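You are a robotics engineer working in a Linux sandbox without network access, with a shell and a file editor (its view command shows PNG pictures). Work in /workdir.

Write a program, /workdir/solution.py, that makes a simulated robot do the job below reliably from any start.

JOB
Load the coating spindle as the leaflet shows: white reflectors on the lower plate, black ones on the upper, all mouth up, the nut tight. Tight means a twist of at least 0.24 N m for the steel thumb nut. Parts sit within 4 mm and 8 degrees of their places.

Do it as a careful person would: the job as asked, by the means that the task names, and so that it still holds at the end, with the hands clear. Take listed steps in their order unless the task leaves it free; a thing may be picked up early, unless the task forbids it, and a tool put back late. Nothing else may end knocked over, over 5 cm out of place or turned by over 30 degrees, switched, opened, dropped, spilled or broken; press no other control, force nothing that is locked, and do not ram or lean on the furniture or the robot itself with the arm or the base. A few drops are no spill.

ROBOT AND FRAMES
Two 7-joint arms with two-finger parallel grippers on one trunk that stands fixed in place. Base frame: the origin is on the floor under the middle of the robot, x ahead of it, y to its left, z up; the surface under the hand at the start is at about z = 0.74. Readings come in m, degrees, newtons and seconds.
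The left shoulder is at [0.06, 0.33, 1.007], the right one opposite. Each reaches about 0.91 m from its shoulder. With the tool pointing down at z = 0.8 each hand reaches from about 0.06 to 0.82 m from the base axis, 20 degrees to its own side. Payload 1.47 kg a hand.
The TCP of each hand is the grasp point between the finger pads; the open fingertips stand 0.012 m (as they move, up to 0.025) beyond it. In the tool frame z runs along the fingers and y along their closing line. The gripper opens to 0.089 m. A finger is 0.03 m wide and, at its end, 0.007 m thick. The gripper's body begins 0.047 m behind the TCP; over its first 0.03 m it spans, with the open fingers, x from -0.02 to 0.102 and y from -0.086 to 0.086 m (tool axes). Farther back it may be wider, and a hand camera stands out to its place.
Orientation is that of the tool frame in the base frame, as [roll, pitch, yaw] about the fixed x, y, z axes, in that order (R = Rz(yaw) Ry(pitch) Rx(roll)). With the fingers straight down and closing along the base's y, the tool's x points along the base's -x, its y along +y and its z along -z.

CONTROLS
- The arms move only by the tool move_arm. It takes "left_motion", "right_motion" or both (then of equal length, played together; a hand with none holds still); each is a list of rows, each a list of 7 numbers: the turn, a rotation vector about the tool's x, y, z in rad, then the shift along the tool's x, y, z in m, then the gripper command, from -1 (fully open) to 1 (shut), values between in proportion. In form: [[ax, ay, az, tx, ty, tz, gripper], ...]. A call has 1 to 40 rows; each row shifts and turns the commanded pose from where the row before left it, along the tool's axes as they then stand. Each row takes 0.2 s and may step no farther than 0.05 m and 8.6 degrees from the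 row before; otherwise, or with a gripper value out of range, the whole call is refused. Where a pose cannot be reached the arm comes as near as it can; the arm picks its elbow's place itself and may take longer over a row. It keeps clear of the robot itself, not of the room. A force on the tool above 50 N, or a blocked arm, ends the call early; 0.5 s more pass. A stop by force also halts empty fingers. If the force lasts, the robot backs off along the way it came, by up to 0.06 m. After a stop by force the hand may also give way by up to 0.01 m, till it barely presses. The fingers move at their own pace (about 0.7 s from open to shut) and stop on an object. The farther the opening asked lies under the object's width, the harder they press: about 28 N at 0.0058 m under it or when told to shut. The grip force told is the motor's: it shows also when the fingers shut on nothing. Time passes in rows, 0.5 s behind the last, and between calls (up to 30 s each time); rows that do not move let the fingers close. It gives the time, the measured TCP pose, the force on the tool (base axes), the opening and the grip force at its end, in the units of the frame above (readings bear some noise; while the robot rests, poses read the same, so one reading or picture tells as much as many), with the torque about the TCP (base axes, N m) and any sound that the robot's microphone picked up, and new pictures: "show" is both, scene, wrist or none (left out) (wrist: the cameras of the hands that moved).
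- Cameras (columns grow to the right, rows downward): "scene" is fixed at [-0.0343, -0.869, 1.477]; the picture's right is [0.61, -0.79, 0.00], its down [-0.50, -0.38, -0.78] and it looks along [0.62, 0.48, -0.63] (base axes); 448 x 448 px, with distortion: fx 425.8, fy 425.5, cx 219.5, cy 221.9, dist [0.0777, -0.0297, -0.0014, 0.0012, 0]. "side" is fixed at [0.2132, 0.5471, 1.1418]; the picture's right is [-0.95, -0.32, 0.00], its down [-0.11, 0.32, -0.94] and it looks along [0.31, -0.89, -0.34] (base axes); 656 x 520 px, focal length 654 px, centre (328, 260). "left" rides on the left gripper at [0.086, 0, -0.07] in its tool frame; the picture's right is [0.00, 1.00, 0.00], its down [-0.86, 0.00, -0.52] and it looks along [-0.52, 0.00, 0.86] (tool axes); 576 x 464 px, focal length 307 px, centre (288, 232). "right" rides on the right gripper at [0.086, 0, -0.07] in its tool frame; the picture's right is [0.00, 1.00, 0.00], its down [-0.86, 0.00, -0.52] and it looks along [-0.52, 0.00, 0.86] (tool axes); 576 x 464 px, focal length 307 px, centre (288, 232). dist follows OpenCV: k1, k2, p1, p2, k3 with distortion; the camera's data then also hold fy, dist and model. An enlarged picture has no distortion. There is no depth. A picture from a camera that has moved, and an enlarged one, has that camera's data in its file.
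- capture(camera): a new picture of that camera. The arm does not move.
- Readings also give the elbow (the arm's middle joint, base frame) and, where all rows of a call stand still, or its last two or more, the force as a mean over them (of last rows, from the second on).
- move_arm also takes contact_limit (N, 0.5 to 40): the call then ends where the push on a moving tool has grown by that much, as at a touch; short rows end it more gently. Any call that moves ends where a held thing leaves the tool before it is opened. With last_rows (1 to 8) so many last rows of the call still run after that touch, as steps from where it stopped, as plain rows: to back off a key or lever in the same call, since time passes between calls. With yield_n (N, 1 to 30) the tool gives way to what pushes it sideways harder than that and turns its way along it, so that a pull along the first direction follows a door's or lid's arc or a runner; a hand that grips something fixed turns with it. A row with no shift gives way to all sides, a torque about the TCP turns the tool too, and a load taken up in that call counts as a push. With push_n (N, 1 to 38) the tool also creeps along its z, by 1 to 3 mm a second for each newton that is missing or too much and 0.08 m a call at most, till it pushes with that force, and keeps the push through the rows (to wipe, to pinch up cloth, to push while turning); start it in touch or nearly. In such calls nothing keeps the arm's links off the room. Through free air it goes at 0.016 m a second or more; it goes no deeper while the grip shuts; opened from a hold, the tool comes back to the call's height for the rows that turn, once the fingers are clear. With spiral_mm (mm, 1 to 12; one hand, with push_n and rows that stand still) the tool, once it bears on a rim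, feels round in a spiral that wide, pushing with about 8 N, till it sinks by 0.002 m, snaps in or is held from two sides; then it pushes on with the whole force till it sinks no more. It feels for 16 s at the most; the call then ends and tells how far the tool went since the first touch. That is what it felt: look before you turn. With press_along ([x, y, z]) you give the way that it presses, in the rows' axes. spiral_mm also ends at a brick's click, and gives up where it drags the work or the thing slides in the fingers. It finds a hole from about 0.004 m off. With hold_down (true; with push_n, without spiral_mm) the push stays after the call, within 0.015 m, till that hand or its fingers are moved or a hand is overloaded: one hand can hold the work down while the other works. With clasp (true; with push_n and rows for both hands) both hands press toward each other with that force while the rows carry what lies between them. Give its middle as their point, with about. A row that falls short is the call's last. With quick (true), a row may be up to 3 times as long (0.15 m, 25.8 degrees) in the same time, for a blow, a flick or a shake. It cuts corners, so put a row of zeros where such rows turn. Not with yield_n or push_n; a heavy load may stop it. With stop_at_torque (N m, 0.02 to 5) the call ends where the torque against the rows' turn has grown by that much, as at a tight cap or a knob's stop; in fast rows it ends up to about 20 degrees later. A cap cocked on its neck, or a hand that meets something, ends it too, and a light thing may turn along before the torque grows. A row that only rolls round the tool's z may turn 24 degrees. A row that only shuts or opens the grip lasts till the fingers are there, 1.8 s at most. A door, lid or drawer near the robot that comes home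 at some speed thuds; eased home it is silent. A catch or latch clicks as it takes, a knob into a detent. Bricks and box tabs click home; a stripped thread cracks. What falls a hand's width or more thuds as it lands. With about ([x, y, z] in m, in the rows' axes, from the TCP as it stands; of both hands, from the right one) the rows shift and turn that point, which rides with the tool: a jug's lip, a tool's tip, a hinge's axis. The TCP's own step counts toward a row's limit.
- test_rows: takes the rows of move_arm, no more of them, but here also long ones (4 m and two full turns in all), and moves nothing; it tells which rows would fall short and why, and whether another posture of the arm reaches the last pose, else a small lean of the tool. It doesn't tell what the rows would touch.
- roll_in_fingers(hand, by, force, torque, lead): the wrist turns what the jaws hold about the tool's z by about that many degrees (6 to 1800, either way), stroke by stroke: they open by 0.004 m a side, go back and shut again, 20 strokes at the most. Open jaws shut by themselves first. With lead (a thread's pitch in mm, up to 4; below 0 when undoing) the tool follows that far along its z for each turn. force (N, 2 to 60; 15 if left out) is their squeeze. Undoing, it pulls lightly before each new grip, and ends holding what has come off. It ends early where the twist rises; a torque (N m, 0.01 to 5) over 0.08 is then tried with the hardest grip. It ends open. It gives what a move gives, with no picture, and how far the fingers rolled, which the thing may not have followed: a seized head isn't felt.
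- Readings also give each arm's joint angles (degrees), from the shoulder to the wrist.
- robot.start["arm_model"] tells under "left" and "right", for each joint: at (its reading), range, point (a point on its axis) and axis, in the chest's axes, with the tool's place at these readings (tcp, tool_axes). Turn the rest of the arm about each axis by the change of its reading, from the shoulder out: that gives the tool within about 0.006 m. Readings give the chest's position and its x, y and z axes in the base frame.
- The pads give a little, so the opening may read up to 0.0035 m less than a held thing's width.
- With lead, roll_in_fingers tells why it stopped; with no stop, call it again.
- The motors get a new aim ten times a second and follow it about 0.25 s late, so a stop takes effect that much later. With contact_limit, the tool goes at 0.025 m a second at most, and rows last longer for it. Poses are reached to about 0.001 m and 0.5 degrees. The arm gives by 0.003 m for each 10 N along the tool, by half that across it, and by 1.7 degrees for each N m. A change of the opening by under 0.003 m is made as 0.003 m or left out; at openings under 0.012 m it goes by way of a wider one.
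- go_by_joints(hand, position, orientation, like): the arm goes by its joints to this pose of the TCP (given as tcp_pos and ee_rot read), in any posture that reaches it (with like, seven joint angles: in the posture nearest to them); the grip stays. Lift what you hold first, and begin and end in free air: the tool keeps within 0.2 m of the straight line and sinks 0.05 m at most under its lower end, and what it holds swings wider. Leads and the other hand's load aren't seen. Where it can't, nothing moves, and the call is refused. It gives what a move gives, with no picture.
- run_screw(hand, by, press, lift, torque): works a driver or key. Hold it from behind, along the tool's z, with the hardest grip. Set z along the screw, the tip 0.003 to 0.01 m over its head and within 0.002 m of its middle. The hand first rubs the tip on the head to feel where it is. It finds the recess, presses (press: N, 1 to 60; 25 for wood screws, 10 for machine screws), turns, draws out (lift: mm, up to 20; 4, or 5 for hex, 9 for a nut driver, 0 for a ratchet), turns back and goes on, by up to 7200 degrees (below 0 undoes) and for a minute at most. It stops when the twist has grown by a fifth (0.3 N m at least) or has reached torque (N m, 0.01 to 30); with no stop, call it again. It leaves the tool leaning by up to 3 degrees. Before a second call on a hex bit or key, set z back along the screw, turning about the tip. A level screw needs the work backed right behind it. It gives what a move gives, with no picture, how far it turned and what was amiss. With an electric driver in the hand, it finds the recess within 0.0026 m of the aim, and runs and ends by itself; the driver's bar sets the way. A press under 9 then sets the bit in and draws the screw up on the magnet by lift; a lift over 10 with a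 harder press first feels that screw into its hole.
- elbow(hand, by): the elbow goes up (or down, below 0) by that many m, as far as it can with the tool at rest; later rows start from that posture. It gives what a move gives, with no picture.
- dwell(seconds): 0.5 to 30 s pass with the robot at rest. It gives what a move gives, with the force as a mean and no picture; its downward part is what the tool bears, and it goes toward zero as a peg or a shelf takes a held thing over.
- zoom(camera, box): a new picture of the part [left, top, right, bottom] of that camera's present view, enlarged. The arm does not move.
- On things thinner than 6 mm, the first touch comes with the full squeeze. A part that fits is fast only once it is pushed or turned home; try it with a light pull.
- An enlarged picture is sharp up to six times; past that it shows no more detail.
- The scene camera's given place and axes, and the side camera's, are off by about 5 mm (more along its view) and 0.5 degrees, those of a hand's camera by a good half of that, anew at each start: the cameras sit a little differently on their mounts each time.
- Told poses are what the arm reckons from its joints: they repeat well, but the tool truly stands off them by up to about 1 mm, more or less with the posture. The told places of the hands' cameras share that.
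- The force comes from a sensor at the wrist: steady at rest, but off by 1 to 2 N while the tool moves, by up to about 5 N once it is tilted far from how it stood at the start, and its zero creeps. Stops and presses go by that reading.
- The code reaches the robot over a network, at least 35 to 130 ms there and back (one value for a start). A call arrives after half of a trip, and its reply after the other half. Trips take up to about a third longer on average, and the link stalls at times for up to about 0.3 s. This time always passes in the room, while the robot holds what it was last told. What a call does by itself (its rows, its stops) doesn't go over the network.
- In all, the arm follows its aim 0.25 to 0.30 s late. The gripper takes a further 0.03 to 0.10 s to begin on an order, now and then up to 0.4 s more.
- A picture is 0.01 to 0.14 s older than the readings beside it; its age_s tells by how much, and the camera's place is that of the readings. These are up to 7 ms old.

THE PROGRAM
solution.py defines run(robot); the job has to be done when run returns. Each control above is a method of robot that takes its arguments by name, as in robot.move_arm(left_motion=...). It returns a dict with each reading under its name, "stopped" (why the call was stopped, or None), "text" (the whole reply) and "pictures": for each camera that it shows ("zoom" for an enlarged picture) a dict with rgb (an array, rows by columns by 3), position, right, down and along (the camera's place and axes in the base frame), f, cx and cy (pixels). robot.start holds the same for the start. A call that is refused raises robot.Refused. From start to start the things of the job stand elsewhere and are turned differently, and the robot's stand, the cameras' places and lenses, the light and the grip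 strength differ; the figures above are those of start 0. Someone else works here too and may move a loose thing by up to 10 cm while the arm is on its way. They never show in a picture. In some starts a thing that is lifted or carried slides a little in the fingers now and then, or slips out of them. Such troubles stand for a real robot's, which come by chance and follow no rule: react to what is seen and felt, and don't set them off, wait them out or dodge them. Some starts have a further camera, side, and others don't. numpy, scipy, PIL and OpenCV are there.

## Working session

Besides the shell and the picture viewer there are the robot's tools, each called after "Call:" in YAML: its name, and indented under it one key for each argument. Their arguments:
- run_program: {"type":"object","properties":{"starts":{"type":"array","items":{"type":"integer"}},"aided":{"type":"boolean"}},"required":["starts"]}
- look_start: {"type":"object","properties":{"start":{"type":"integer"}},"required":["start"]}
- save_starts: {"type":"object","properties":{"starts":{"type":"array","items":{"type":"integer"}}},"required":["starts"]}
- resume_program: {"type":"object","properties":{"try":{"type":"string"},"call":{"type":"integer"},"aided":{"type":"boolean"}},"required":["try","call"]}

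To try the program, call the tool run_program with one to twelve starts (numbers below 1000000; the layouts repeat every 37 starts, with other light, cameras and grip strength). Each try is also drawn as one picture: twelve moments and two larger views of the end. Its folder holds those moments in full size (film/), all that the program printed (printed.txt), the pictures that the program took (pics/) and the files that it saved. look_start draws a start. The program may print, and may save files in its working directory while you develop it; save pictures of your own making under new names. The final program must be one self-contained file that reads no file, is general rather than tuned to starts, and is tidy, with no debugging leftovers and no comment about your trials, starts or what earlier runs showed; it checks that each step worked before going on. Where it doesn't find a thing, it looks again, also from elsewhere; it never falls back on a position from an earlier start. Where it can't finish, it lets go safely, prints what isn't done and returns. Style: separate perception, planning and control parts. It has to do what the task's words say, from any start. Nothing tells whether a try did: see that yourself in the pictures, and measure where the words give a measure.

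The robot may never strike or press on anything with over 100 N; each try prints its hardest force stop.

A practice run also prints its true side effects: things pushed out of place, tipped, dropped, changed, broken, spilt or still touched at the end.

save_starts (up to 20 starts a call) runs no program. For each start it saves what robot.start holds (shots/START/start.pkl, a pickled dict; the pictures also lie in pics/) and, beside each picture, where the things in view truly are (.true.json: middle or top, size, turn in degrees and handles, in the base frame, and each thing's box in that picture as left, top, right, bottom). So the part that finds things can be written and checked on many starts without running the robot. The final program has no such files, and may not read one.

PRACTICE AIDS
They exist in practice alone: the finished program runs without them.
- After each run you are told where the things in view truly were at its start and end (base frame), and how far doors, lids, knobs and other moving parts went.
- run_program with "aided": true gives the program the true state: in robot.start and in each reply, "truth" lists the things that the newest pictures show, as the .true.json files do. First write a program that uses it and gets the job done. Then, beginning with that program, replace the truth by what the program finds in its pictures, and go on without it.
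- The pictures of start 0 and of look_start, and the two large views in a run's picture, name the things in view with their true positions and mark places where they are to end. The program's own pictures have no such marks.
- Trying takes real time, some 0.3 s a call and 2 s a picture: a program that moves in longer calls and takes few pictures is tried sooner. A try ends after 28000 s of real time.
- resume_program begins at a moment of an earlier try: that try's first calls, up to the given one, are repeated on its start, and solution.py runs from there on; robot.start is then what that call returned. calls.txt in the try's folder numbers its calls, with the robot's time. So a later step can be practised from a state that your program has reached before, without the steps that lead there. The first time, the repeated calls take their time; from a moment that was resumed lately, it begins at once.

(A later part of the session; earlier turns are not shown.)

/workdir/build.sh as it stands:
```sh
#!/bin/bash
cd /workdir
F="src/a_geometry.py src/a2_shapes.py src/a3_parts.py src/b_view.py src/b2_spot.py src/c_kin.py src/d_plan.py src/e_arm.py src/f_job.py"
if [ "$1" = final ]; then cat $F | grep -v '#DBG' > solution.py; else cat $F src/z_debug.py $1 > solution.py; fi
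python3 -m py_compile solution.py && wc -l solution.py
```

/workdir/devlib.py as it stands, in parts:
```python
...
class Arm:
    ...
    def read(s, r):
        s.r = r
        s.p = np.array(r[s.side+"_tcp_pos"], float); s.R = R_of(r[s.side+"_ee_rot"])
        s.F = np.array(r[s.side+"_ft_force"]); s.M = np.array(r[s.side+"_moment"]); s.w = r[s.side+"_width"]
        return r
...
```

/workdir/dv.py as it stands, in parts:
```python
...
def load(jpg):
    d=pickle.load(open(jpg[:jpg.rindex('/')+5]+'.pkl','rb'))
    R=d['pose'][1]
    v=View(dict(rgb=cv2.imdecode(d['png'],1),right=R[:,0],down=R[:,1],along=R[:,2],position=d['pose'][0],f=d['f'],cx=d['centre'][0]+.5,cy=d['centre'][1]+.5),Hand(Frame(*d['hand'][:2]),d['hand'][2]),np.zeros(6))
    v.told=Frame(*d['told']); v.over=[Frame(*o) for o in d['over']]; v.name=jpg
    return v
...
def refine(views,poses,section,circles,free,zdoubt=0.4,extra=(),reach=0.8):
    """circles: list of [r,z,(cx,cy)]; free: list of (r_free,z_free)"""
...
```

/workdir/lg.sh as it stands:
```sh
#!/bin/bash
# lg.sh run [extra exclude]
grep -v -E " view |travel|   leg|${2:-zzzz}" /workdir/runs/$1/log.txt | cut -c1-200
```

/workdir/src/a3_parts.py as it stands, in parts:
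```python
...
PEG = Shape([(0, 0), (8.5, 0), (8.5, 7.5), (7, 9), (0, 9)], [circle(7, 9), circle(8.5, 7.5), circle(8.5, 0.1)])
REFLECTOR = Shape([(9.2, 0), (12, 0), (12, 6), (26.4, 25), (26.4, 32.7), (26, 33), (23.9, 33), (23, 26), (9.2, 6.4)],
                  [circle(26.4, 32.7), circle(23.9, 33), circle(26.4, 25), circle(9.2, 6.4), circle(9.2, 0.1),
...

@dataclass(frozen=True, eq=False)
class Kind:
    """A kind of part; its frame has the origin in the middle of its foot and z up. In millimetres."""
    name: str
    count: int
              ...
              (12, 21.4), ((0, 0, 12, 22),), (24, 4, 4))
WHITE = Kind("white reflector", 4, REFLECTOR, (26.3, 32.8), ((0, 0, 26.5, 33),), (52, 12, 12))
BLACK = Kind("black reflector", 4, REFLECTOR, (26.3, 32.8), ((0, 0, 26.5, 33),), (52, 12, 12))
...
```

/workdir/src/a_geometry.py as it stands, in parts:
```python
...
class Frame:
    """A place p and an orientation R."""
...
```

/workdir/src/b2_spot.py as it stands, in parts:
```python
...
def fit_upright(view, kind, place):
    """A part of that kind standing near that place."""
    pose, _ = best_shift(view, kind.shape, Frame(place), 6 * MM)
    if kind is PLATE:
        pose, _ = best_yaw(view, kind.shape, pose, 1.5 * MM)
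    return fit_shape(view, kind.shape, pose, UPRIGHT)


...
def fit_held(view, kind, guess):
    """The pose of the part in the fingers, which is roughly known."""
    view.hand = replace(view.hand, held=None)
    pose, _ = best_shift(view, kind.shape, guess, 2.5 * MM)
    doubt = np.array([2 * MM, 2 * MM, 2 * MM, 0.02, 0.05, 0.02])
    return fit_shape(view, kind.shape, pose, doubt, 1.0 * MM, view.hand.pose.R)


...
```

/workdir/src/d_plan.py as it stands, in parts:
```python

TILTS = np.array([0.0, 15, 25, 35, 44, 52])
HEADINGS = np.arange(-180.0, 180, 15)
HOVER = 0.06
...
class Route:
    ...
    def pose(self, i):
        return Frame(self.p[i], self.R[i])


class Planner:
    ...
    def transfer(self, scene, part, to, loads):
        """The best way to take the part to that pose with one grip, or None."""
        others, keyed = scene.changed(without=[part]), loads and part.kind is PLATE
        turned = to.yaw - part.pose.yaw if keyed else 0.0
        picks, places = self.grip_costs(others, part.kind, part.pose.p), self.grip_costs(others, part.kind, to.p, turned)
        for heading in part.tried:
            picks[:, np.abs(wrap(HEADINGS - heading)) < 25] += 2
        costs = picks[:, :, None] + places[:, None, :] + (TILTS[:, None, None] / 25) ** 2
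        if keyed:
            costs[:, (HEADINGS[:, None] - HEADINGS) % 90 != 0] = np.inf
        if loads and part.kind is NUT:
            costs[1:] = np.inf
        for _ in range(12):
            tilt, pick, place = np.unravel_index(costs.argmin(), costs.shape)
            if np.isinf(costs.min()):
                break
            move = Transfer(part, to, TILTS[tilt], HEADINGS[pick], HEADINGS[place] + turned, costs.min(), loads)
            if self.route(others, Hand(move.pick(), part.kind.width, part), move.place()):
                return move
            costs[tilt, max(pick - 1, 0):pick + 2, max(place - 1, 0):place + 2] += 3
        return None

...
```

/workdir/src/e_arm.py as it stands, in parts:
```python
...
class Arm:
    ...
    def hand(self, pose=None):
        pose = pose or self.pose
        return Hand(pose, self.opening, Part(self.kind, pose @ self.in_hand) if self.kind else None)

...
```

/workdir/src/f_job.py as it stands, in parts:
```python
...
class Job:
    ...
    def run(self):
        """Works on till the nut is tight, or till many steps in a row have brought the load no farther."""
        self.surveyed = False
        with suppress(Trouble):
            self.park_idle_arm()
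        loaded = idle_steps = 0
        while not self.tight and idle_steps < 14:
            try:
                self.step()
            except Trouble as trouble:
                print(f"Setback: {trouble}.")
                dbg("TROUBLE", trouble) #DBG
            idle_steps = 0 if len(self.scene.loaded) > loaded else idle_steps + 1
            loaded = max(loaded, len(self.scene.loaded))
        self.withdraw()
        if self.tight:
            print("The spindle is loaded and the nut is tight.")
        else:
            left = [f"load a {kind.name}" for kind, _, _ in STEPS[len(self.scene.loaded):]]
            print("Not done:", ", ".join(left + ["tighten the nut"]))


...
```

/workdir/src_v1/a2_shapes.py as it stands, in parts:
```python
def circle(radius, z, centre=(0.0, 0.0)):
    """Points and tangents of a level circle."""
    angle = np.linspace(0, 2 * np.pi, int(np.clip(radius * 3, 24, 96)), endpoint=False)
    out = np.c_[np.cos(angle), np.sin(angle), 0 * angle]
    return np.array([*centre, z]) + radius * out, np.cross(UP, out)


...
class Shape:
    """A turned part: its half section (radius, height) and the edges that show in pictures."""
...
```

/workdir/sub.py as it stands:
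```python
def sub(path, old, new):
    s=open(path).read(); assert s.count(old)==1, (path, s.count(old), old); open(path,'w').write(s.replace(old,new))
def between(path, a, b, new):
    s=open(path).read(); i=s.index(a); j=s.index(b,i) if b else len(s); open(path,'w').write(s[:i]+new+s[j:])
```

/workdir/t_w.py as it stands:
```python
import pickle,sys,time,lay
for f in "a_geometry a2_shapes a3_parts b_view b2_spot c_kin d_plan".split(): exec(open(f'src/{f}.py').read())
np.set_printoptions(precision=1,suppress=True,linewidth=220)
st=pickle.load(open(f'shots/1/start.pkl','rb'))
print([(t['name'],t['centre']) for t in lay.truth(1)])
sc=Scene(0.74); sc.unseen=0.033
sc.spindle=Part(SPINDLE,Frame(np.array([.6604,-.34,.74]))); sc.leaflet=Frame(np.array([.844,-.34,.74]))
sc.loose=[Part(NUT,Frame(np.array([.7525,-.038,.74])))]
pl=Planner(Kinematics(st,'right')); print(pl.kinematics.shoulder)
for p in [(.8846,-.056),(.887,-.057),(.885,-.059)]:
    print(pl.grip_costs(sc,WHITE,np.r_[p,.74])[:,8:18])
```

View /workdir/m.png

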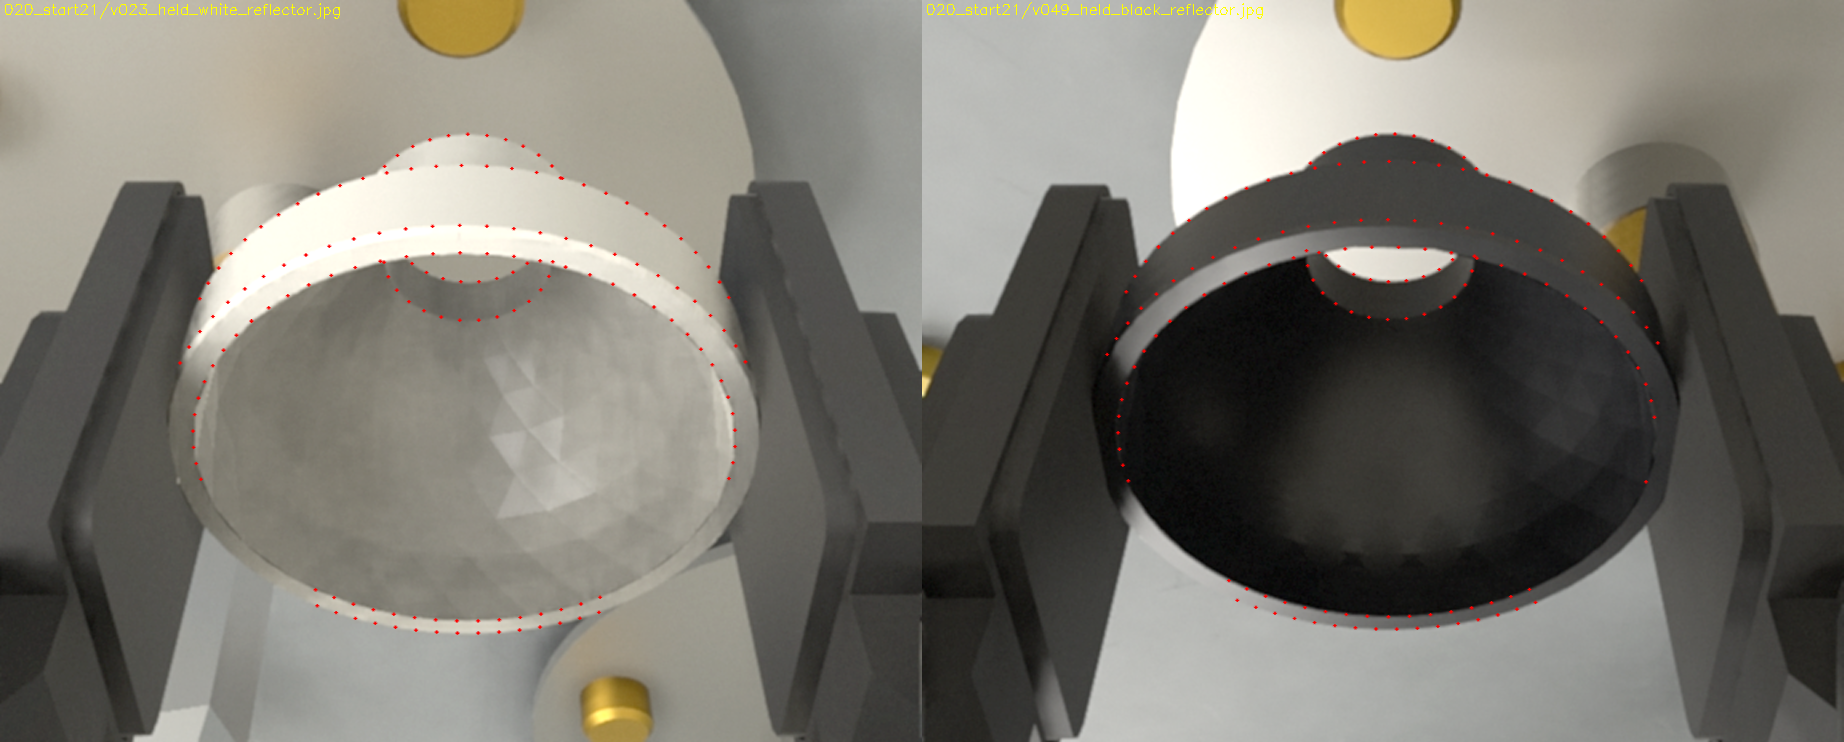

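```bash
cd /workdir && cat > t_r.py <<'E'
from dv import *
def truth_pose(v,f,kind):
    d=pickle.load(open(f[:f.rindex('/')+5]+'.pkl','rb'))
    c=[np.array(t['centre']) for t in d['truth'] if 'reflector' in t['name']]
    c=min(c,key=lambda c:np.linalg.norm(c-v.over[0].p-[0,0,.0165]))
    return Frame(c-[0,0,.0165],v.over[0].R)
sec=[(9.2, 0), (12, 0), (12, 6), (26, 25), (26, 32.5), (25.6, 33), (23.5, 33), (23, 26), (9.2, 6.4)]
for col in ('white','black','*'):
  V=[];P=[]
  for tag in ('held','pick'):
    for f in sorted(glob.glob(f'runs/020_start*/v*_{tag}_{col}_reflector.jpg')):
        v=load(f); p=truth_pose(v,f,col)
        if np.linalg.norm(p.p-v.over[0].p)>0.006: continue
        if tag=='pick': p=Frame(np.r_[v.over[0].p[:2],0.74])
        else:
            ray=v.over[0].p+[0,0,.03]-v.pose.p; p=Frame(v.over[0].p+ray*(p.p[2]-v.over[0].p[2])/ray[2],v.over[0].R)
            print(f[5:],'fit-truth',v.hand.pose.R.T@(v.over[0].p-truth_pose(v,f,col).p)*1000, v.hand.pose.R.T@(p.p-truth_pose(v,f,col).p)*1000) if col=='*' else 0
        V.append(v);P.append(p)
  print(col,len(V))
  sh,poses=refine(V,P,sec,[[26,32.6],[23.5,33],[26,25.3],[9.1,6.6],[9.1,0.3],[11.9,0.3]],[(1,1)]*6,zdoubt=0.3,reach=0.7)
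  print(np.mean([q.p-p.p for q,p in zip(poses,P)],0)*1000)
E
python3 t_r.py
```

```text
white 15
  circle [25.68 33.41] 855 0.152
  circle [23.17 33.65] 904 0.155
  circle [25.96 26.22] 232 0.211
  circle [8.67 7.97] 258 0.17
  circle [8.79 1.89] 159 0.134
  circle [11.85  1.9 ] 73 0.171
[0.64 0.1  0.31]
black 9
  circle [25.39 33.8 ] 0 
  circle [22.92 34.09] 0 
  circle [25.56 25.46] 0 
  circle [8.8  8.86] 0 
  circle [8.61 3.25] 0 
  circle [11.61  2.64] 0 
[ 1.54 -0.3   0.5 ]
020_start1/v040_held_white_reflector.jpg fit-truth [-1.94  0.38  0.89] [-0.89  0.37  0.  ]
020_start1/v044_held_white_reflector.jpg fit-truth [-1.83  0.01  0.72] [-0.97 -0.    0.  ]
020_start1/v048_held_white_reflector.jpg fit-truth [ 1.07  0.35 -0.82] [ 0.08  0.36 -0.  ]
020_start1/v049_held_white_reflector.jpg fit-truth [-1.63  0.47  0.86] [-0.6   0.46 -0.  ]
020_start21/v023_held_white_reflector.jpg fit-truth [-2.15 -0.17  0.82] [-1.19 -0.15  0.  ]
020_start21/v027_held_white_reflector.jpg fit-truth [-1.48  0.71  1.31] [0.04 0.74 0.  ]
020_start21/v033_held_white_reflector.jpg fit-truth [-1.49 -0.17  1.45] [ 0.18 -0.13 -0.  ]
020_start21/v037_held_white_reflector.jpg fit-truth [-1.79  0.8   1.2 ] [-0.34  0.83 -0.16]
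020_start21/v049_held_black_reflector.jpg fit-truth [-2.39  0.38  1.49] [-0.67  0.42 -0.  ]
020_start21/v053_held_black_reflector.jpg fit-truth [-1.92  0.34  1.49] [-0.19  0.39 -0.  ]
020_start21/v057_held_black_reflector.jpg fit-truth [-2.66  0.21  1.25] [-1.21  0.24 -0.  ]
020_start21/v061_held_black_reflector.jpg fit-truth [-2.34  0.65  1.11] [-0.88  0.68 -0.23]
* 24
  circle [25.49 33.92] 1254 0.221
  circle [23.   34.16] 1469 0.193
  circle [25.34 26.19] 16 0.378
  circle [8.73 8.68] 442 0.212
  circle [8.67 2.86] 259 0.224
  circle [11.73  2.8 ] 89 0.297
[ 1.1  -0.01  0.3 ]
```

```bash
cd /workdir && ./lg.sh 020_start21 'settle|descend|TRUTH' | tail -42; grep -h grasp runs/0*/log.txt | awk '{print $(NF-3)}' | sort -n | uniq -c | tr '\n' ';'; for r in runs/01[1-9]* runs/020*; do echo $r $(grep -h grasp $r/log.txt 2>/dev/null | head -3 | awk '{print $(NF-3)}'); done
```

```text
 294.7 #242    seen [-0.38  0.77 -0.    0.   -0.   -4.89] 0.44
 300.5 #245    grasp black reflector w 50.10 16.20 [0.4, 0.9, 0.1]
 300.5 #245    stand [-25.98 -15.    15.  ]
 305.1 #249    held [-1.66  0.4   1.49 -0.12 -0.25 -0.03] world [-0.85 -0.96 -1.86 -0.23  0.15 -0.  ] 0.68 167
 305.1 #250    mark [ 0.48  0.12 -0.   -0.   -0.   -0.93] 0.73 60
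 315.2 #261    seated [ 1.62  0.45 -0.  ] -1.28 0.45 220
 315.2 #261 PICK shield disc [636.98  14.07 740.  ] tilt 0.00 30.00 0.00 loads True
 320.0 #265    seen [ 0.26 -0.04  0.    0.    0.    0.79] 0.57
 325.2 #268    grasp shield disc w 26.00 19.60 [0.4, 0.7, 0.0]
 325.2 #268    stand [-50.   0.  15.]
 331.1 #273    held [ 0.09  0.28  0.76 -0.33 -0.32 -0.  ] world [ 0.09 -0.28 -0.75 -0.33  0.32  0.  ] 0.67 123
 331.1 #274    mark [-0.13 -0.02 -0.    0.   -0.   -0.02] 0.53 48
 337.8 #280    seated [ 0.55 -0.18  0.  ] -2.05 0.65 152
 337.8 #280 PICK lot ring [ 537.37 -221.14  740.  ] tilt 0.00 15.00 0.00 loads True
 341.4 #284    seen [ 0.16  0.26 -0.   -0.   -0.   -2.07] 0.70
 345.8 #287    grasp lot ring w 33.90 18.90 [0.3, 0.8, 0.1]
 345.8 #287    stand [-20.   0.  15.]
 351.6 #293    held [ 0.46 -0.18  0.06  0.03 -0.03 -0.  ] world [ 0.46  0.18 -0.06  0.03  0.03 -0.  ] 0.70 103
 351.6 #294    mark [ 0.17  0.41 -0.    0.   -0.   -1.84] 0.73 48
 359.5 #302    seated [-0.83 -0.1  -0.  ] -6.42 0.62 123
 359.5 #302 PICK thumb nut [ 854.89 -140.25  740.  ] tilt 44.00 -30.00 15.00 loads False
 362.9 #305    seen [-0.11 -0.18  0.   -0.   -0.   -0.04] 0.62
 368.0 #308    grasp thumb nut w 31.90 21.80 [0.6, 0.7, 0.1]
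 371.1 #310       REFUSED [ 15.  38.  -6.  99. -84.   7.  96.] [ 14.  29.  -0. 127.   2. -20.  -1.] [ 666.71 -190.02  831.59] [180.   -44.1   12.36]
 375.7 #313    held [-0.37  0.39  0.18  0.02 -0.16  0.02] world [-0.04 -0.41 -0.38 -0.02  0.16 -0.  ] 0.37 59
 375.7 #315    held [ -0.77   0.38  -2.16  -0.03 -10.77  -0.03] world [-1.89 -0.91  1.02 -2.86 10.38  0.  ] 0.38 70
 380.7 #318 PICK thumb nut [ 663.91 -190.43  740.  ] tilt 0.00 15.00 0.00 loads True
 386.2 #323    seen [  1.98   0.39  -0.     0.    -0.   -47.  ] 0.70
 390.8 #326    grasp thumb nut w 31.90 21.40 [0.5, 0.6, 0.2]
 390.8 #326    stand [-10.   0.  15.]
 394.8 #331    held [-0.24  0.48  0.75  0.05  0.02  0.  ] world [-0.24 -0.48 -0.75  0.05 -0.02 -0.  ] 0.59 78
 394.8 #332    mark [ 0.17  0.12 -0.   -0.   -0.   -0.02] 0.64 48
 439.2 #336    TEXT ['fingers rolled: 720.0', 'strokes: 5']
 439.2 #337    nut [0.04 0.   5.44] 0.56
 504.9 #343    TEXT ['fingers rolled: 910.0', 'strokes: 6']
 504.9 #344    nut [0.03 0.09 2.19] 0.53
 573.4 #346    TEXT ['fingers rolled: 736.0', 'strokes: 7', 'stopped: the twist at the wrist rose to the torque asked for']
 573.4 #347    nut [-0.07  0.08 -0.4 ] 0.57
 576.5 #350    grasp thumb nut w 30.80 17.10 [-0.4, 0.8, 1.2]
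 577.3 #351    twist [-0.17  0.1   0.29]
 578.1 #352    twist [-0.05  0.08  0.29]
 578.9 #353    twist [-0.09  0.11  0.32]
     22 [;      2 0.1;      1 16.10;      1 16.20;      1 16.30;      1 16.40;      1 16.50;      2 16.60;      2 16.70;      2 16.80;      4 16.90;      2 17.10;      1 17.20;      1 17.70;      4 18.10;      2 18.20;      1 18.90;      1 19.60;      1 21.40;      1 21.80;      1 21.90;      1 22.10;      1 22.40;      1 27.30;      1 27.40;runs/011_start0 [ [ 27.40
runs/012_start0
runs/013_start0 [ [ [
runs/014_start0
runs/015_start0
runs/016_start0
runs/017_start0
runs/018_start1
runs/018_start21
runs/019_start1 18.10
runs/019_start21 22.40 16.90 16.80
runs/020_start1 18.10 18.10 18.20
runs/020_start21 21.90 16.70 16.50
```

```bash
cd /workdir
python3 - <<'E'
from sub import *
between('src/a3_parts.py','REFLECTOR = Shape(','\n\n\n@dataclass(frozen=True, eq=False)','''REFLECTOR = Shape([(9, 0), (11.3, 0), (11.8, 0.8), (11.8, 6.5), (25.9, 25.2), (25.9, 32.6), (25.4, 33), (23.4, 33),
                   (22.6, 26), (9, 6.9)],
                  [circle(25.8, 32.8), circle(23.4, 33), circle(25.9, 25.2), circle(9, 6.9), circle(9, 0.7),
                   circle(11.8, 0.7)])''')
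s=open('src/a3_parts.py').read().replace('(26.3, 32.8), ((0, 0, 26.5, 33),)','(25.8, 32.8), ((0, 0, 26, 33),)'); open('src/a3_parts.py','w').write(s)
E
cat > t_r.py <<'E'
from dv import *
def truth_pose(v,f):
    d=pickle.load(open(f[:f.rindex('/')+5]+'.pkl','rb'))
    c=[np.array(t['centre']) for t in d['truth'] if 'reflector' in t['name']]
    c=min(c,key=lambda c:np.linalg.norm(c-v.over[0].p-[0,0,.0165]))
    return Frame(c-[0,0,.0165],v.over[0].R)
for tag in ('held','pick','seated'):
  for col in ('white','black'):
    for f in sorted(glob.glob(f'runs/020_start*/v*_{tag}_{col}_reflector.jpg')):
        v=load(f); p=truth_pose(v,f); k=WHITE
        fit=fit_held(v,k,p) if tag=='held' else fit_upright(v,k,np.r_[p.p[:2],v.over[0].p[2]])
        print(f[5:],v.hand.pose.R.T@(fit.pose.p-p.p)*1000, round(fit.score,2))
E
python3 t_r.py; sed -i 's/HEADINGS = np.arange(-180.0, 180, 15)/HEADINGS = np.arange(-180.0, 180, 5)/; s/TILTS = np.array(\[0.0, 15, 25, 35, 44, 52\])/TILTS = np.array([0.0, 15, 25, 35, 44, 52, 60])/' src/d_plan.py; sed -i 's/\[:,8:18\]/[3:,34:46]/' t_w.py; python3 t_w.py | tail -12; python3 t_plan.py 1
```

```text
020_start1/v040_held_white_reflector.jpg [-0.44  0.32 -0.35] 0.69
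020_start1/v044_held_white_reflector.jpg [-0.3  -0.01 -0.53] 0.61
020_start1/v048_held_white_reflector.jpg [0.84 0.32 0.36] 0.66
020_start1/v049_held_white_reflector.jpg [-0.04  0.43 -0.45] 0.65
020_start21/v023_held_white_reflector.jpg [-0.71 -0.15 -0.38] 0.67
020_start21/v027_held_white_reflector.jpg [-0.07  0.68  0.12] 0.63
020_start21/v033_held_white_reflector.jpg [-0.09 -0.16  0.27] 0.66
020_start21/v037_held_white_reflector.jpg [-0.24  0.83 -0.3 ] 0.65
020_start21/v049_held_black_reflector.jpg [-0.92  0.43  0.24] 0.64
020_start21/v053_held_black_reflector.jpg [-0.38  0.39  0.16] 0.67
020_start21/v057_held_black_reflector.jpg [-1.2   0.23  0.01] 0.66
020_start21/v061_held_black_reflector.jpg [-0.83  0.68 -0.31] 0.67
020_start1/v039_pick_white_reflector.jpg [ 0.09  0.29 -0.5 ] 0.69
020_start1/v043_pick_white_reflector.jpg [ 0.57  0.35 -0.5 ] 0.7
020_start1/v047_pick_white_reflector.jpg [ 0.21  0.93 -0.49] 0.73
020_start21/v022_pick_white_reflector.jpg [-0.79  0.03 -0.5 ] 0.69
020_start21/v026_pick_white_reflector.jpg [ 0.13  0.48 -0.5 ] 0.7
020_start21/v030_pick_white_reflector.jpg [-1.89  1.07  0.5 ] 0.74
020_start21/v031_pick_white_reflector.jpg [-0.05  0.63 -0.5 ] 0.73
020_start21/v032_pick_white_reflector.jpg [-0.31  0.9  -0.5 ] 0.73
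020_start21/v036_pick_white_reflector.jpg [-0.25  0.46 -0.67] 0.74
020_start1/v015_pick_black_reflector.jpg [ 0.19  0.57 -0.47] 0.64
020_start21/v048_pick_black_reflector.jpg [-0.26  0.22 -0.5 ] 0.51
020_start21/v052_pick_black_reflector.jpg [-0.16  0.87 -0.5 ] 0.53
020_start21/v056_pick_black_reflector.jpg [-0.14 -0.05 -0.5 ] 0.58
020_start21/v060_pick_black_reflector.jpg [ 0.31  0.2  -0.44] 0.61
020_start1/v042_seated_white_reflector.jpg [ 0.26  0.59 -0.5 ] 0.64
020_start1/v046_seated_white_reflector.jpg [ 0.42 -0.01 -0.5 ] 0.62
020_start1/v051_seated_white_reflector.jpg [ 0.19  0.19 -0.5 ] 0.64
020_start21/v025_seated_white_reflector.jpg [-0.79 -0.29 -0.5 ] 0.63
020_start21/v029_seated_white_reflector.jpg [ 0.49 -0.04 -0.5 ] 0.59
020_start21/v035_seated_white_reflector.jpg [ 0.11  0.67 -0.5 ] 0.67
020_start21/v039_seated_white_reflector.jpg [-0.32  0.16 -0.7 ] 0.7
020_start21/v051_seated_black_reflector.jpg [ 0.02  0.47 -0.5 ] 0.57
020_start21/v055_seated_black_reflector.jpg [ 0.27  0.2  -0.5 ] 0.63
020_start21/v059_seated_black_reflector.jpg [ 0.17  1.11 -0.5 ] 0.57
020_start21/v063_seated_black_reflector.jpg [-0.44  0.01 -0.64] 0.62
[[ inf  inf  inf  inf  inf  inf  inf  inf  inf  inf  inf  inf]
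 [ inf  inf  inf  inf  inf  7.8  7.8  inf  inf  inf  inf  inf]
 [ inf  inf  inf  inf  6.6 11.3  inf  inf  inf  inf  inf  inf]
 [ inf  inf  inf  inf  5.1  8.4  inf  inf  inf  inf  inf  inf]]
[[ inf  inf  inf  inf  inf  inf  inf  inf  inf  inf  inf  inf]
 [ inf  inf  inf  inf  inf  8.   inf  inf  inf  inf  inf  inf]
 [ inf  inf  inf  inf 10.7 11.1  inf  inf  inf  inf  inf  inf]
 [ inf  inf  inf  inf  9.2  inf  inf  inf  inf  inf  inf  inf]]
[[ inf  inf  inf  inf  inf  inf  inf  inf  inf  inf  inf  inf]
 [ inf  inf  inf  inf  7.8  inf  inf  inf  inf  inf  inf  inf]
 [ inf  inf  inf  inf 10.7  inf  inf  inf  inf  inf  inf  inf]
 [ inf  inf  inf  inf  5.   inf  inf  inf  inf  inf  inf  inf]]
1 22s R:bla15(1) tie35(9) bra35(9) whi0(2) whi0(2) whi0(2) whi60(12) tie15(6) bra0(6) bla0(2) bla0(2) bla0(2) bla0(2) shi0(6) lot15(7) R:thu15(0) thu0(6)
[ 0 10 13  7  4]
```

```bash
cd /workdir && python3 - <<'E'
from sub import *
sub('src/d_plan.py','costs[tilt, max(pick - 1, 0):pick + 2, max(place - 1, 0):place + 2] += 3','costs[tilt, max(pick - 4, 0):pick + 5, max(place - 4, 0):place + 5] += 3')
sub('src/f_job.py','idle_steps < 14','idle_steps < 7')
E
./build.sh
```

```text
1639 solution.py
```

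Call:
run_program:
  starts: [1,6,7,12,17,19]
  aided: true

```text
start 1: the program ran to its end; ended at 687 s after 423 calls; force stops 0; side effects: none; picture: runs/021_start1/film.png
truly, at the start (base frame, m): tier plate middle [0.735, -0.172, 0.753], turned -97.0 degrees; brass spacer middle [0.561, -0.156, 0.751], turned 90.0 degrees; white raw reflector middle [0.446, -0.293, 0.756], turned 8.0 degrees; white raw reflector middle [0.522, -0.045, 0.756], turned -171.0 degrees; white raw reflector middle [0.526, -0.303, 0.756], turned -158.0 degrees; white raw reflector middle [0.885, -0.059, 0.756], turned 152.0 degrees; tier plate middle [0.707, -0.523, 0.753], turned -98.0 degrees; brass spacer middle [0.585, -0.594, 0.751], turned -34.0 degrees; black raw reflector middle [0.469, -0.413, 0.756], turned 99.0 degrees; black raw reflector middle [0.429, -0.528, 0.756], turned -175.0 degrees; black raw reflector middle [0.783, -0.335, 0.756], turned -163.0 degrees; black raw reflector middle [0.646, -0.715, 0.756], turned 35.0 degrees; shield disc middle [0.519, 0.07, 0.747], turned 135.0 degrees; lot ring middle [0.581, -0.228, 0.745], turned 36.0 degrees; steel thumb nut middle [0.754, -0.041, 0.747], turned 170.0 degrees; coating spindle middle [0.66, -0.34, 0.815], turned -90.0 degrees
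truly, at the end (base frame, m): tier plate middle [0.66, -0.34, 0.769], turned 179.0 degrees; brass spacer middle [0.661, -0.34, 0.794], turned 73.0 degrees; white raw reflector middle [0.699, -0.38, 0.785], turned -71.0 degrees; white raw reflector middle [0.622, -0.3, 0.785], turned 145.0 degrees; white raw reflector middle [0.701, -0.302, 0.785], turned -90.0 degrees; white raw reflector middle [0.62, -0.378, 0.785], turned 136.0 degrees; tier plate middle [0.66, -0.34, 0.818], turned -90.0 degrees; brass spacer middle [0.661, -0.34, 0.843], turned -11.0 degrees; black raw reflector middle [0.7, -0.379, 0.834], turned 107.0 degrees; black raw reflector middle [0.621, -0.3, 0.834], turned -140.0 degrees; black raw reflector middle [0.7, -0.301, 0.834], turned 171.0 degrees; black raw reflector middle [0.62, -0.379, 0.834], turned 66.0 degrees; shield disc middle [0.661, -0.34, 0.861], turned 104.0 degrees; lot ring middle [0.661, -0.339, 0.873], turned 50.0 degrees; steel thumb nut middle [0.66, -0.34, 0.885], turned 110.0 degrees; coating spindle middle [0.66, -0.34, 0.815], turned -90.0 degrees
Setback: the white reflector has left the fingers.
Setback: the shield disc has left the fingers.
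The nut withstands a twist of 0.29 N m.
The spindle is loaded and the nut is tight.

start 6: the program ran to its end; ended at 493 s after 377 calls; force stops 0; side effects: none; picture: runs/021_start6/film.png
truly, at the start (base frame, m): tier plate middle [0.701, -0.225, 0.753], turned -85.0 degrees; brass spacer middle [0.502, -0.306, 0.751], turned 14.0 degrees; white raw reflector middle [0.755, -0.505, 0.756], turned -177.0 degrees; white raw reflector middle [0.497, -0.24, 0.756], turned -127.0 degrees; white raw reflector middle [0.67, -0.084, 0.756], turned 39.0 degrees; white raw reflector middle [0.851, -0.008, 0.756], turned -101.0 degrees; tier plate middle [0.637, -0.607, 0.753], turned -90.0 degrees; brass spacer middle [0.582, -0.173, 0.751], turned 96.0 degrees; black raw reflector middle [0.487, -0.42, 0.756], turned -23.0 degrees; black raw reflector middle [0.656, -0.778, 0.756], turned -109.0 degrees; black raw reflector middle [0.47, -0.506, 0.756], turned -132.0 degrees; black raw reflector middle [0.489, -0.626, 0.756], turned -57.0 degrees; shield disc middle [0.58, 0.079, 0.747], turned 67.0 degrees; lot ring middle [0.4, -0.302, 0.745], turned -107.0 degrees; steel thumb nut middle [0.581, -0.23, 0.747], turned 85.0 degrees; coating spindle middle [0.66, -0.39, 0.815], turned -90.0 degrees
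truly, at the end (base frame, m): tier plate middle [0.66, -0.39, 0.769], turned -91.0 degrees; brass spacer middle [0.661, -0.39, 0.794], turned -87.0 degrees; white raw reflector middle [0.699, -0.43, 0.785], turned -79.0 degrees; white raw reflector middle [0.7, -0.351, 0.785], turned -121.0 degrees; white raw reflector middle [0.622, -0.35, 0.785], turned 2.0 degrees; white raw reflector middle [0.62, -0.429, 0.785], turned -105.0 degrees; tier plate middle [0.66, -0.39, 0.818], turned -89.0 degrees; brass spacer middle [0.66, -0.39, 0.843], turned 57.0 degrees; black raw reflector middle [0.7, -0.35, 0.834], turned -14.0 degrees; black raw reflector middle [0.622, -0.43, 0.834], turned -79.0 degrees; black raw reflector middle [0.701, -0.428, 0.834], turned -111.0 degrees; black raw reflector middle [0.621, -0.351, 0.834], turned -22.0 degrees; shield disc middle [0.661, -0.39, 0.861], turned 22.0 degrees; lot ring middle [0.661, -0.39, 0.873], turned -112.0 degrees; steel thumb nut middle [0.549, -0.538, 0.747], turned 73.0 degrees; coating spindle middle [0.66, -0.39, 0.815], turned -90.0 degrees
Setback: the fingers missed the tier plate.
Setback: the tier plate isn't where it was.
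Setback: the thumb nut has left the fingers.
Setback: the thumb nut sits askew in the fingers.
Setback: something is in the way of putting the thumb nut down.
Setback: something is in the way of putting the thumb nut down.
Setback: something is in the way of putting the thumb nut down.
Setback: something is in the way of putting the thumb nut down.
Not done: load a thumb nut, tighten the nut

start 7: the program ran to its end; ended at 662 s after 366 calls; force stops 0; side effects: none; picture: runs/021_start7/film.png
truly, at the start (base frame, m): tier plate middle [0.745, -0.26, 0.753], turned -97.0 degrees; brass spacer middle [0.536, -0.515, 0.751], turned -163.0 degrees; white raw reflector middle [0.542, -0.199, 0.756], turned -6.0 degrees; white raw reflector middle [0.555, -0.375, 0.756], turned -178.0 degrees; white raw reflector middle [0.477, -0.362, 0.756], turned 165.0 degrees; white raw reflector middle [0.605, 0.02, 0.756], turned 101.0 degrees; tier plate middle [0.71, -0.624, 0.753], turned -99.0 degrees; brass spacer middle [0.565, -0.693, 0.751], turned -95.0 degrees; black raw reflector middle [0.6, -0.808, 0.756], turned 115.0 degrees; black raw reflector middle [0.381, -0.606, 0.756], turned -86.0 degrees; black raw reflector middle [0.464, -0.476, 0.756], turned 43.0 degrees; black raw reflector middle [0.506, -0.588, 0.756], turned 113.0 degrees; shield disc middle [0.554, -0.088, 0.747], turned 178.0 degrees; lot ring middle [0.756, -0.093, 0.745], turned 74.0 degrees; steel thumb nut middle [0.872, -0.097, 0.747], turned -126.0 degrees
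truly, at the end (base frame, m): tier plate middle [0.66, -0.44, 0.818], turned -90.0 degrees; brass spacer middle [0.661, -0.44, 0.794], turned -149.0 degrees; white raw reflector middle [0.621, -0.4, 0.785], turned -36.0 degrees; white raw reflector middle [0.7, -0.4, 0.785], turned -96.0 degrees; white raw reflector middle [0.7, -0.479, 0.785], turned 155.0 degrees; white raw reflector middle [0.62, -0.479, 0.785], turned 82.0 degrees; tier plate middle [0.66, -0.44, 0.769], turned -90.0 degrees; brass spacer middle [0.66, -0.44, 0.843], turned -71.0 degrees; black raw reflector middle [0.621, -0.479, 0.834], turned 179.0 degrees; black raw reflector middle [0.621, -0.4, 0.834], turned -51.0 degrees; black raw reflector middle [0.701, -0.4, 0.834], turned 69.0 degrees; black raw reflector middle [0.7, -0.479, 0.834], turned 107.0 degrees; shield disc middle [0.661, -0.439, 0.861], turned 142.0 degrees; lot ring middle [0.661, -0.44, 0.873], turned 43.0 degrees; steel thumb nut middle [0.66, -0.44, 0.885], turned 164.0 degrees; coating spindle middle [0.66, -0.44, 0.815], turned -90.0 degrees
Setback: the brass spacer has left the fingers.
The nut withstands a twist of 0.31 N m.
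The spindle is loaded and the nut is tight.

start 12: the program ran to its end; ended at 578 s after 372 calls; force stops 0; side effects: none; picture: runs/021_start12/film.png
truly, at the start (base frame, m): tier plate middle [0.797, -0.035, 0.753], turned 73.0 degrees; brass spacer middle [0.677, -0.134, 0.751], turned 177.0 degrees; white raw reflector middle [0.473, -0.269, 0.756], turned -81.0 degrees; white raw reflector middle [0.547, -0.131, 0.756], turned 82.0 degrees; white raw reflector middle [0.442, -0.131, 0.756], turned 47.0 degrees; white raw reflector middle [0.562, -0.209, 0.756], turned 175.0 degrees; tier plate middle [0.671, -0.581, 0.753], turned 173.0 degrees; brass spacer middle [0.531, -0.543, 0.751], turned 53.0 degrees; black raw reflector middle [0.409, -0.351, 0.756], turned -47.0 degrees; black raw reflector middle [0.437, -0.485, 0.756], turned -19.0 degrees; black raw reflector middle [0.727, -0.395, 0.756], turned -118.0 degrees; black raw reflector middle [0.459, -0.723, 0.756], turned -56.0 degrees; shield disc middle [0.401, 0.009, 0.747], turned -8.0 degrees; lot ring middle [0.674, -0.209, 0.745], turned 18.0 degrees; steel thumb nut middle [0.567, -0.291, 0.747], turned 22.0 degrees; coating spindle middle [0.61, -0.39, 0.815], turned -90.0 degrees
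truly, at the end (base frame, m): tier plate middle [0.61, -0.39, 0.818], turned 0.0 degrees; brass spacer middle [0.61, -0.39, 0.843], turned 153.0 degrees; white raw reflector middle [0.65, -0.351, 0.785], turned -15.0 degrees; white raw reflector middle [0.571, -0.35, 0.785], turned 47.0 degrees; white raw reflector middle [0.57, -0.429, 0.785], turned 31.0 degrees; white raw reflector middle [0.649, -0.43, 0.785], turned 57.0 degrees; tier plate middle [0.61, -0.39, 0.769], turned 179.0 degrees; brass spacer middle [0.611, -0.39, 0.794], turned 61.0 degrees; black raw reflector middle [0.571, -0.351, 0.834], turned -44.0 degrees; black raw reflector middle [0.651, -0.429, 0.834], turned 1.0 degrees; black raw reflector middle [0.65, -0.35, 0.834], turned -111.0 degrees; black raw reflector middle [0.571, -0.429, 0.834], turned -16.0 degrees; shield disc middle [0.611, -0.39, 0.861], turned -57.0 degrees; lot ring middle [0.61, -0.39, 0.873], turned 3.0 degrees; steel thumb nut middle [0.61, -0.39, 0.885], turned 78.0 degrees; coating spindle middle [0.61, -0.39, 0.815], turned -90.0 degrees
The nut withstands a twist of 0.43 N m.
The spindle is loaded and the nut is tight.

start 17: the program ran to its end; ended at 597 s after 354 calls; force stops 0; side effects: none; picture: runs/021_start17/film.png
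truly, at the start (base frame, m): tier plate middle [0.745, -0.16, 0.753], turned -97.0 degrees; brass spacer middle [0.594, -0.446, 0.751], turned -93.0 degrees; white raw reflector middle [0.458, -0.198, 0.756], turned 23.0 degrees; white raw reflector middle [0.624, 0.061, 0.756], turned 58.0 degrees; white raw reflector middle [0.558, -0.165, 0.756], turned 106.0 degrees; white raw reflector middle [0.506, -0.334, 0.756], turned 28.0 degrees; tier plate middle [0.744, -0.555, 0.753], turned -172.0 degrees; brass spacer middle [0.779, -0.376, 0.751], turned 4.0 degrees; black raw reflector middle [0.478, -0.434, 0.756], turned 7.0 degrees; black raw reflector middle [0.512, -0.544, 0.756], turned -47.0 degrees; black raw reflector middle [0.607, -0.52, 0.756], turned 90.0 degrees; black raw reflector middle [0.688, -0.707, 0.756], turned -118.0 degrees; shield disc middle [0.448, -0.03, 0.747], turned 27.0 degrees; lot ring middle [0.831, -0.032, 0.745], turned -23.0 degrees; steel thumb nut middle [0.764, -0.272, 0.747], turned 1.0 degrees; coating spindle middle [0.66, -0.34, 0.815], turned -90.0 degrees
truly, at the end (base frame, m): tier plate middle [0.66, -0.34, 0.769], turned 180.0 degrees; brass spacer middle [0.66, -0.34, 0.843], turned 3.0 degrees; white raw reflector middle [0.62, -0.301, 0.785], turned -12.0 degrees; white raw reflector middle [0.621, -0.38, 0.785], turned 38.0 degrees; white raw reflector middle [0.699, -0.379, 0.785], turned -168.0 degrees; white raw reflector middle [0.699, -0.301, 0.785], turned 102.0 degrees; tier plate middle [0.66, -0.34, 0.818], turned 179.0 degrees; brass spacer middle [0.66, -0.34, 0.794], turned -105.0 degrees; black raw reflector middle [0.699, -0.38, 0.834], turned -3.0 degrees; black raw reflector middle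 [0.622, -0.3, 0.834], turned -17.0 degrees; black raw reflector middle [0.701, -0.302, 0.834], turned 115.0 degrees; black raw reflector middle [0.62, -0.378, 0.834], turned -93.0 degrees; shield disc middle [0.661, -0.34, 0.861], turned -13.0 degrees; lot ring middle [0.66, -0.339, 0.873], turned -19.0 degrees; steel thumb nut middle [0.66, -0.34, 0.885], turned 54.0 degrees; coating spindle middle [0.66, -0.34, 0.815], turned -90.0 degrees
The nut withstands a twist of 0.37 N m.
The spindle is loaded and the nut is tight.

start 19: the program ran to its end; ended at 569 s after 346 calls; force stops 0; side effects: none; picture: runs/021_start19/film.png
truly, at the start (base frame, m): tier plate middle [0.695, -0.21, 0.753], turned -97.0 degrees; brass spacer middle [0.547, -0.558, 0.751], turned -146.0 degrees; white raw reflector middle [0.481, -0.065, 0.756], turned 69.0 degrees; white raw reflector middle [0.412, -0.163, 0.756], turned -32.0 degrees; white raw reflector middle [0.555, -0.178, 0.756], turned 77.0 degrees; white raw reflector middle [0.351, -0.402, 0.756], turned -104.0 degrees; tier plate middle [0.692, -0.586, 0.753], turned -82.0 degrees; brass spacer middle [0.419, -0.615, 0.751], turned 47.0 degrees; black raw reflector middle [0.455, -0.368, 0.756], turned -126.0 degrees; black raw reflector middle [0.456, -0.546, 0.756], turned -101.0 degrees; black raw reflector middle [0.734, -0.375, 0.756], turned 40.0 degrees; black raw reflector middle [0.483, -0.619, 0.756], turned -177.0 degrees; shield disc middle [0.735, 0.023, 0.747], turned 120.0 degrees; lot ring middle [0.603, 0.016, 0.745], turned 39.0 degrees; steel thumb nut middle [0.488, -0.272, 0.747], turned 73.0 degrees; coating spindle middle [0.61, -0.39, 0.815], turned -90.0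 degrees
truly, at the end (base frame, m): tier plate middle [0.61, -0.39, 0.769], turned -91.0 degrees; brass spacer middle [0.61, -0.39, 0.794], turned -136.0 degrees; white raw reflector middle [0.571, -0.35, 0.785], turned 24.0 degrees; white raw reflector middle [0.648, -0.43, 0.785], turned -130.0 degrees; white raw reflector middle [0.65, -0.351, 0.785], turned 78.0 degrees; white raw reflector middle [0.57, -0.429, 0.785], turned -74.0 degrees; tier plate middle [0.61, -0.39, 0.818], turned -90.0 degrees; brass spacer middle [0.61, -0.39, 0.843], turned 33.0 degrees; black raw reflector middle [0.65, -0.429, 0.834], turned -135.0 degrees; black raw reflector middle [0.571, -0.35, 0.834], turned -72.0 degrees; black raw reflector middle [0.65, -0.351, 0.834], turned 16.0 degrees; black raw reflector middle [0.571, -0.429, 0.834], turned -145.0 degrees; shield disc middle [0.61, -0.39, 0.861], turned 84.0 degrees; lot ring middle [0.611, -0.39, 0.873], turned -1.0 degrees; steel thumb nut middle [0.61, -0.39, 0.885], turned 19.0 degrees; coating spindle middle [0.61, -0.39, 0.815], turned -90.0 degrees
The nut withstands a twist of 0.29 N m.
The spindle is loaded and the nut is tight.
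```

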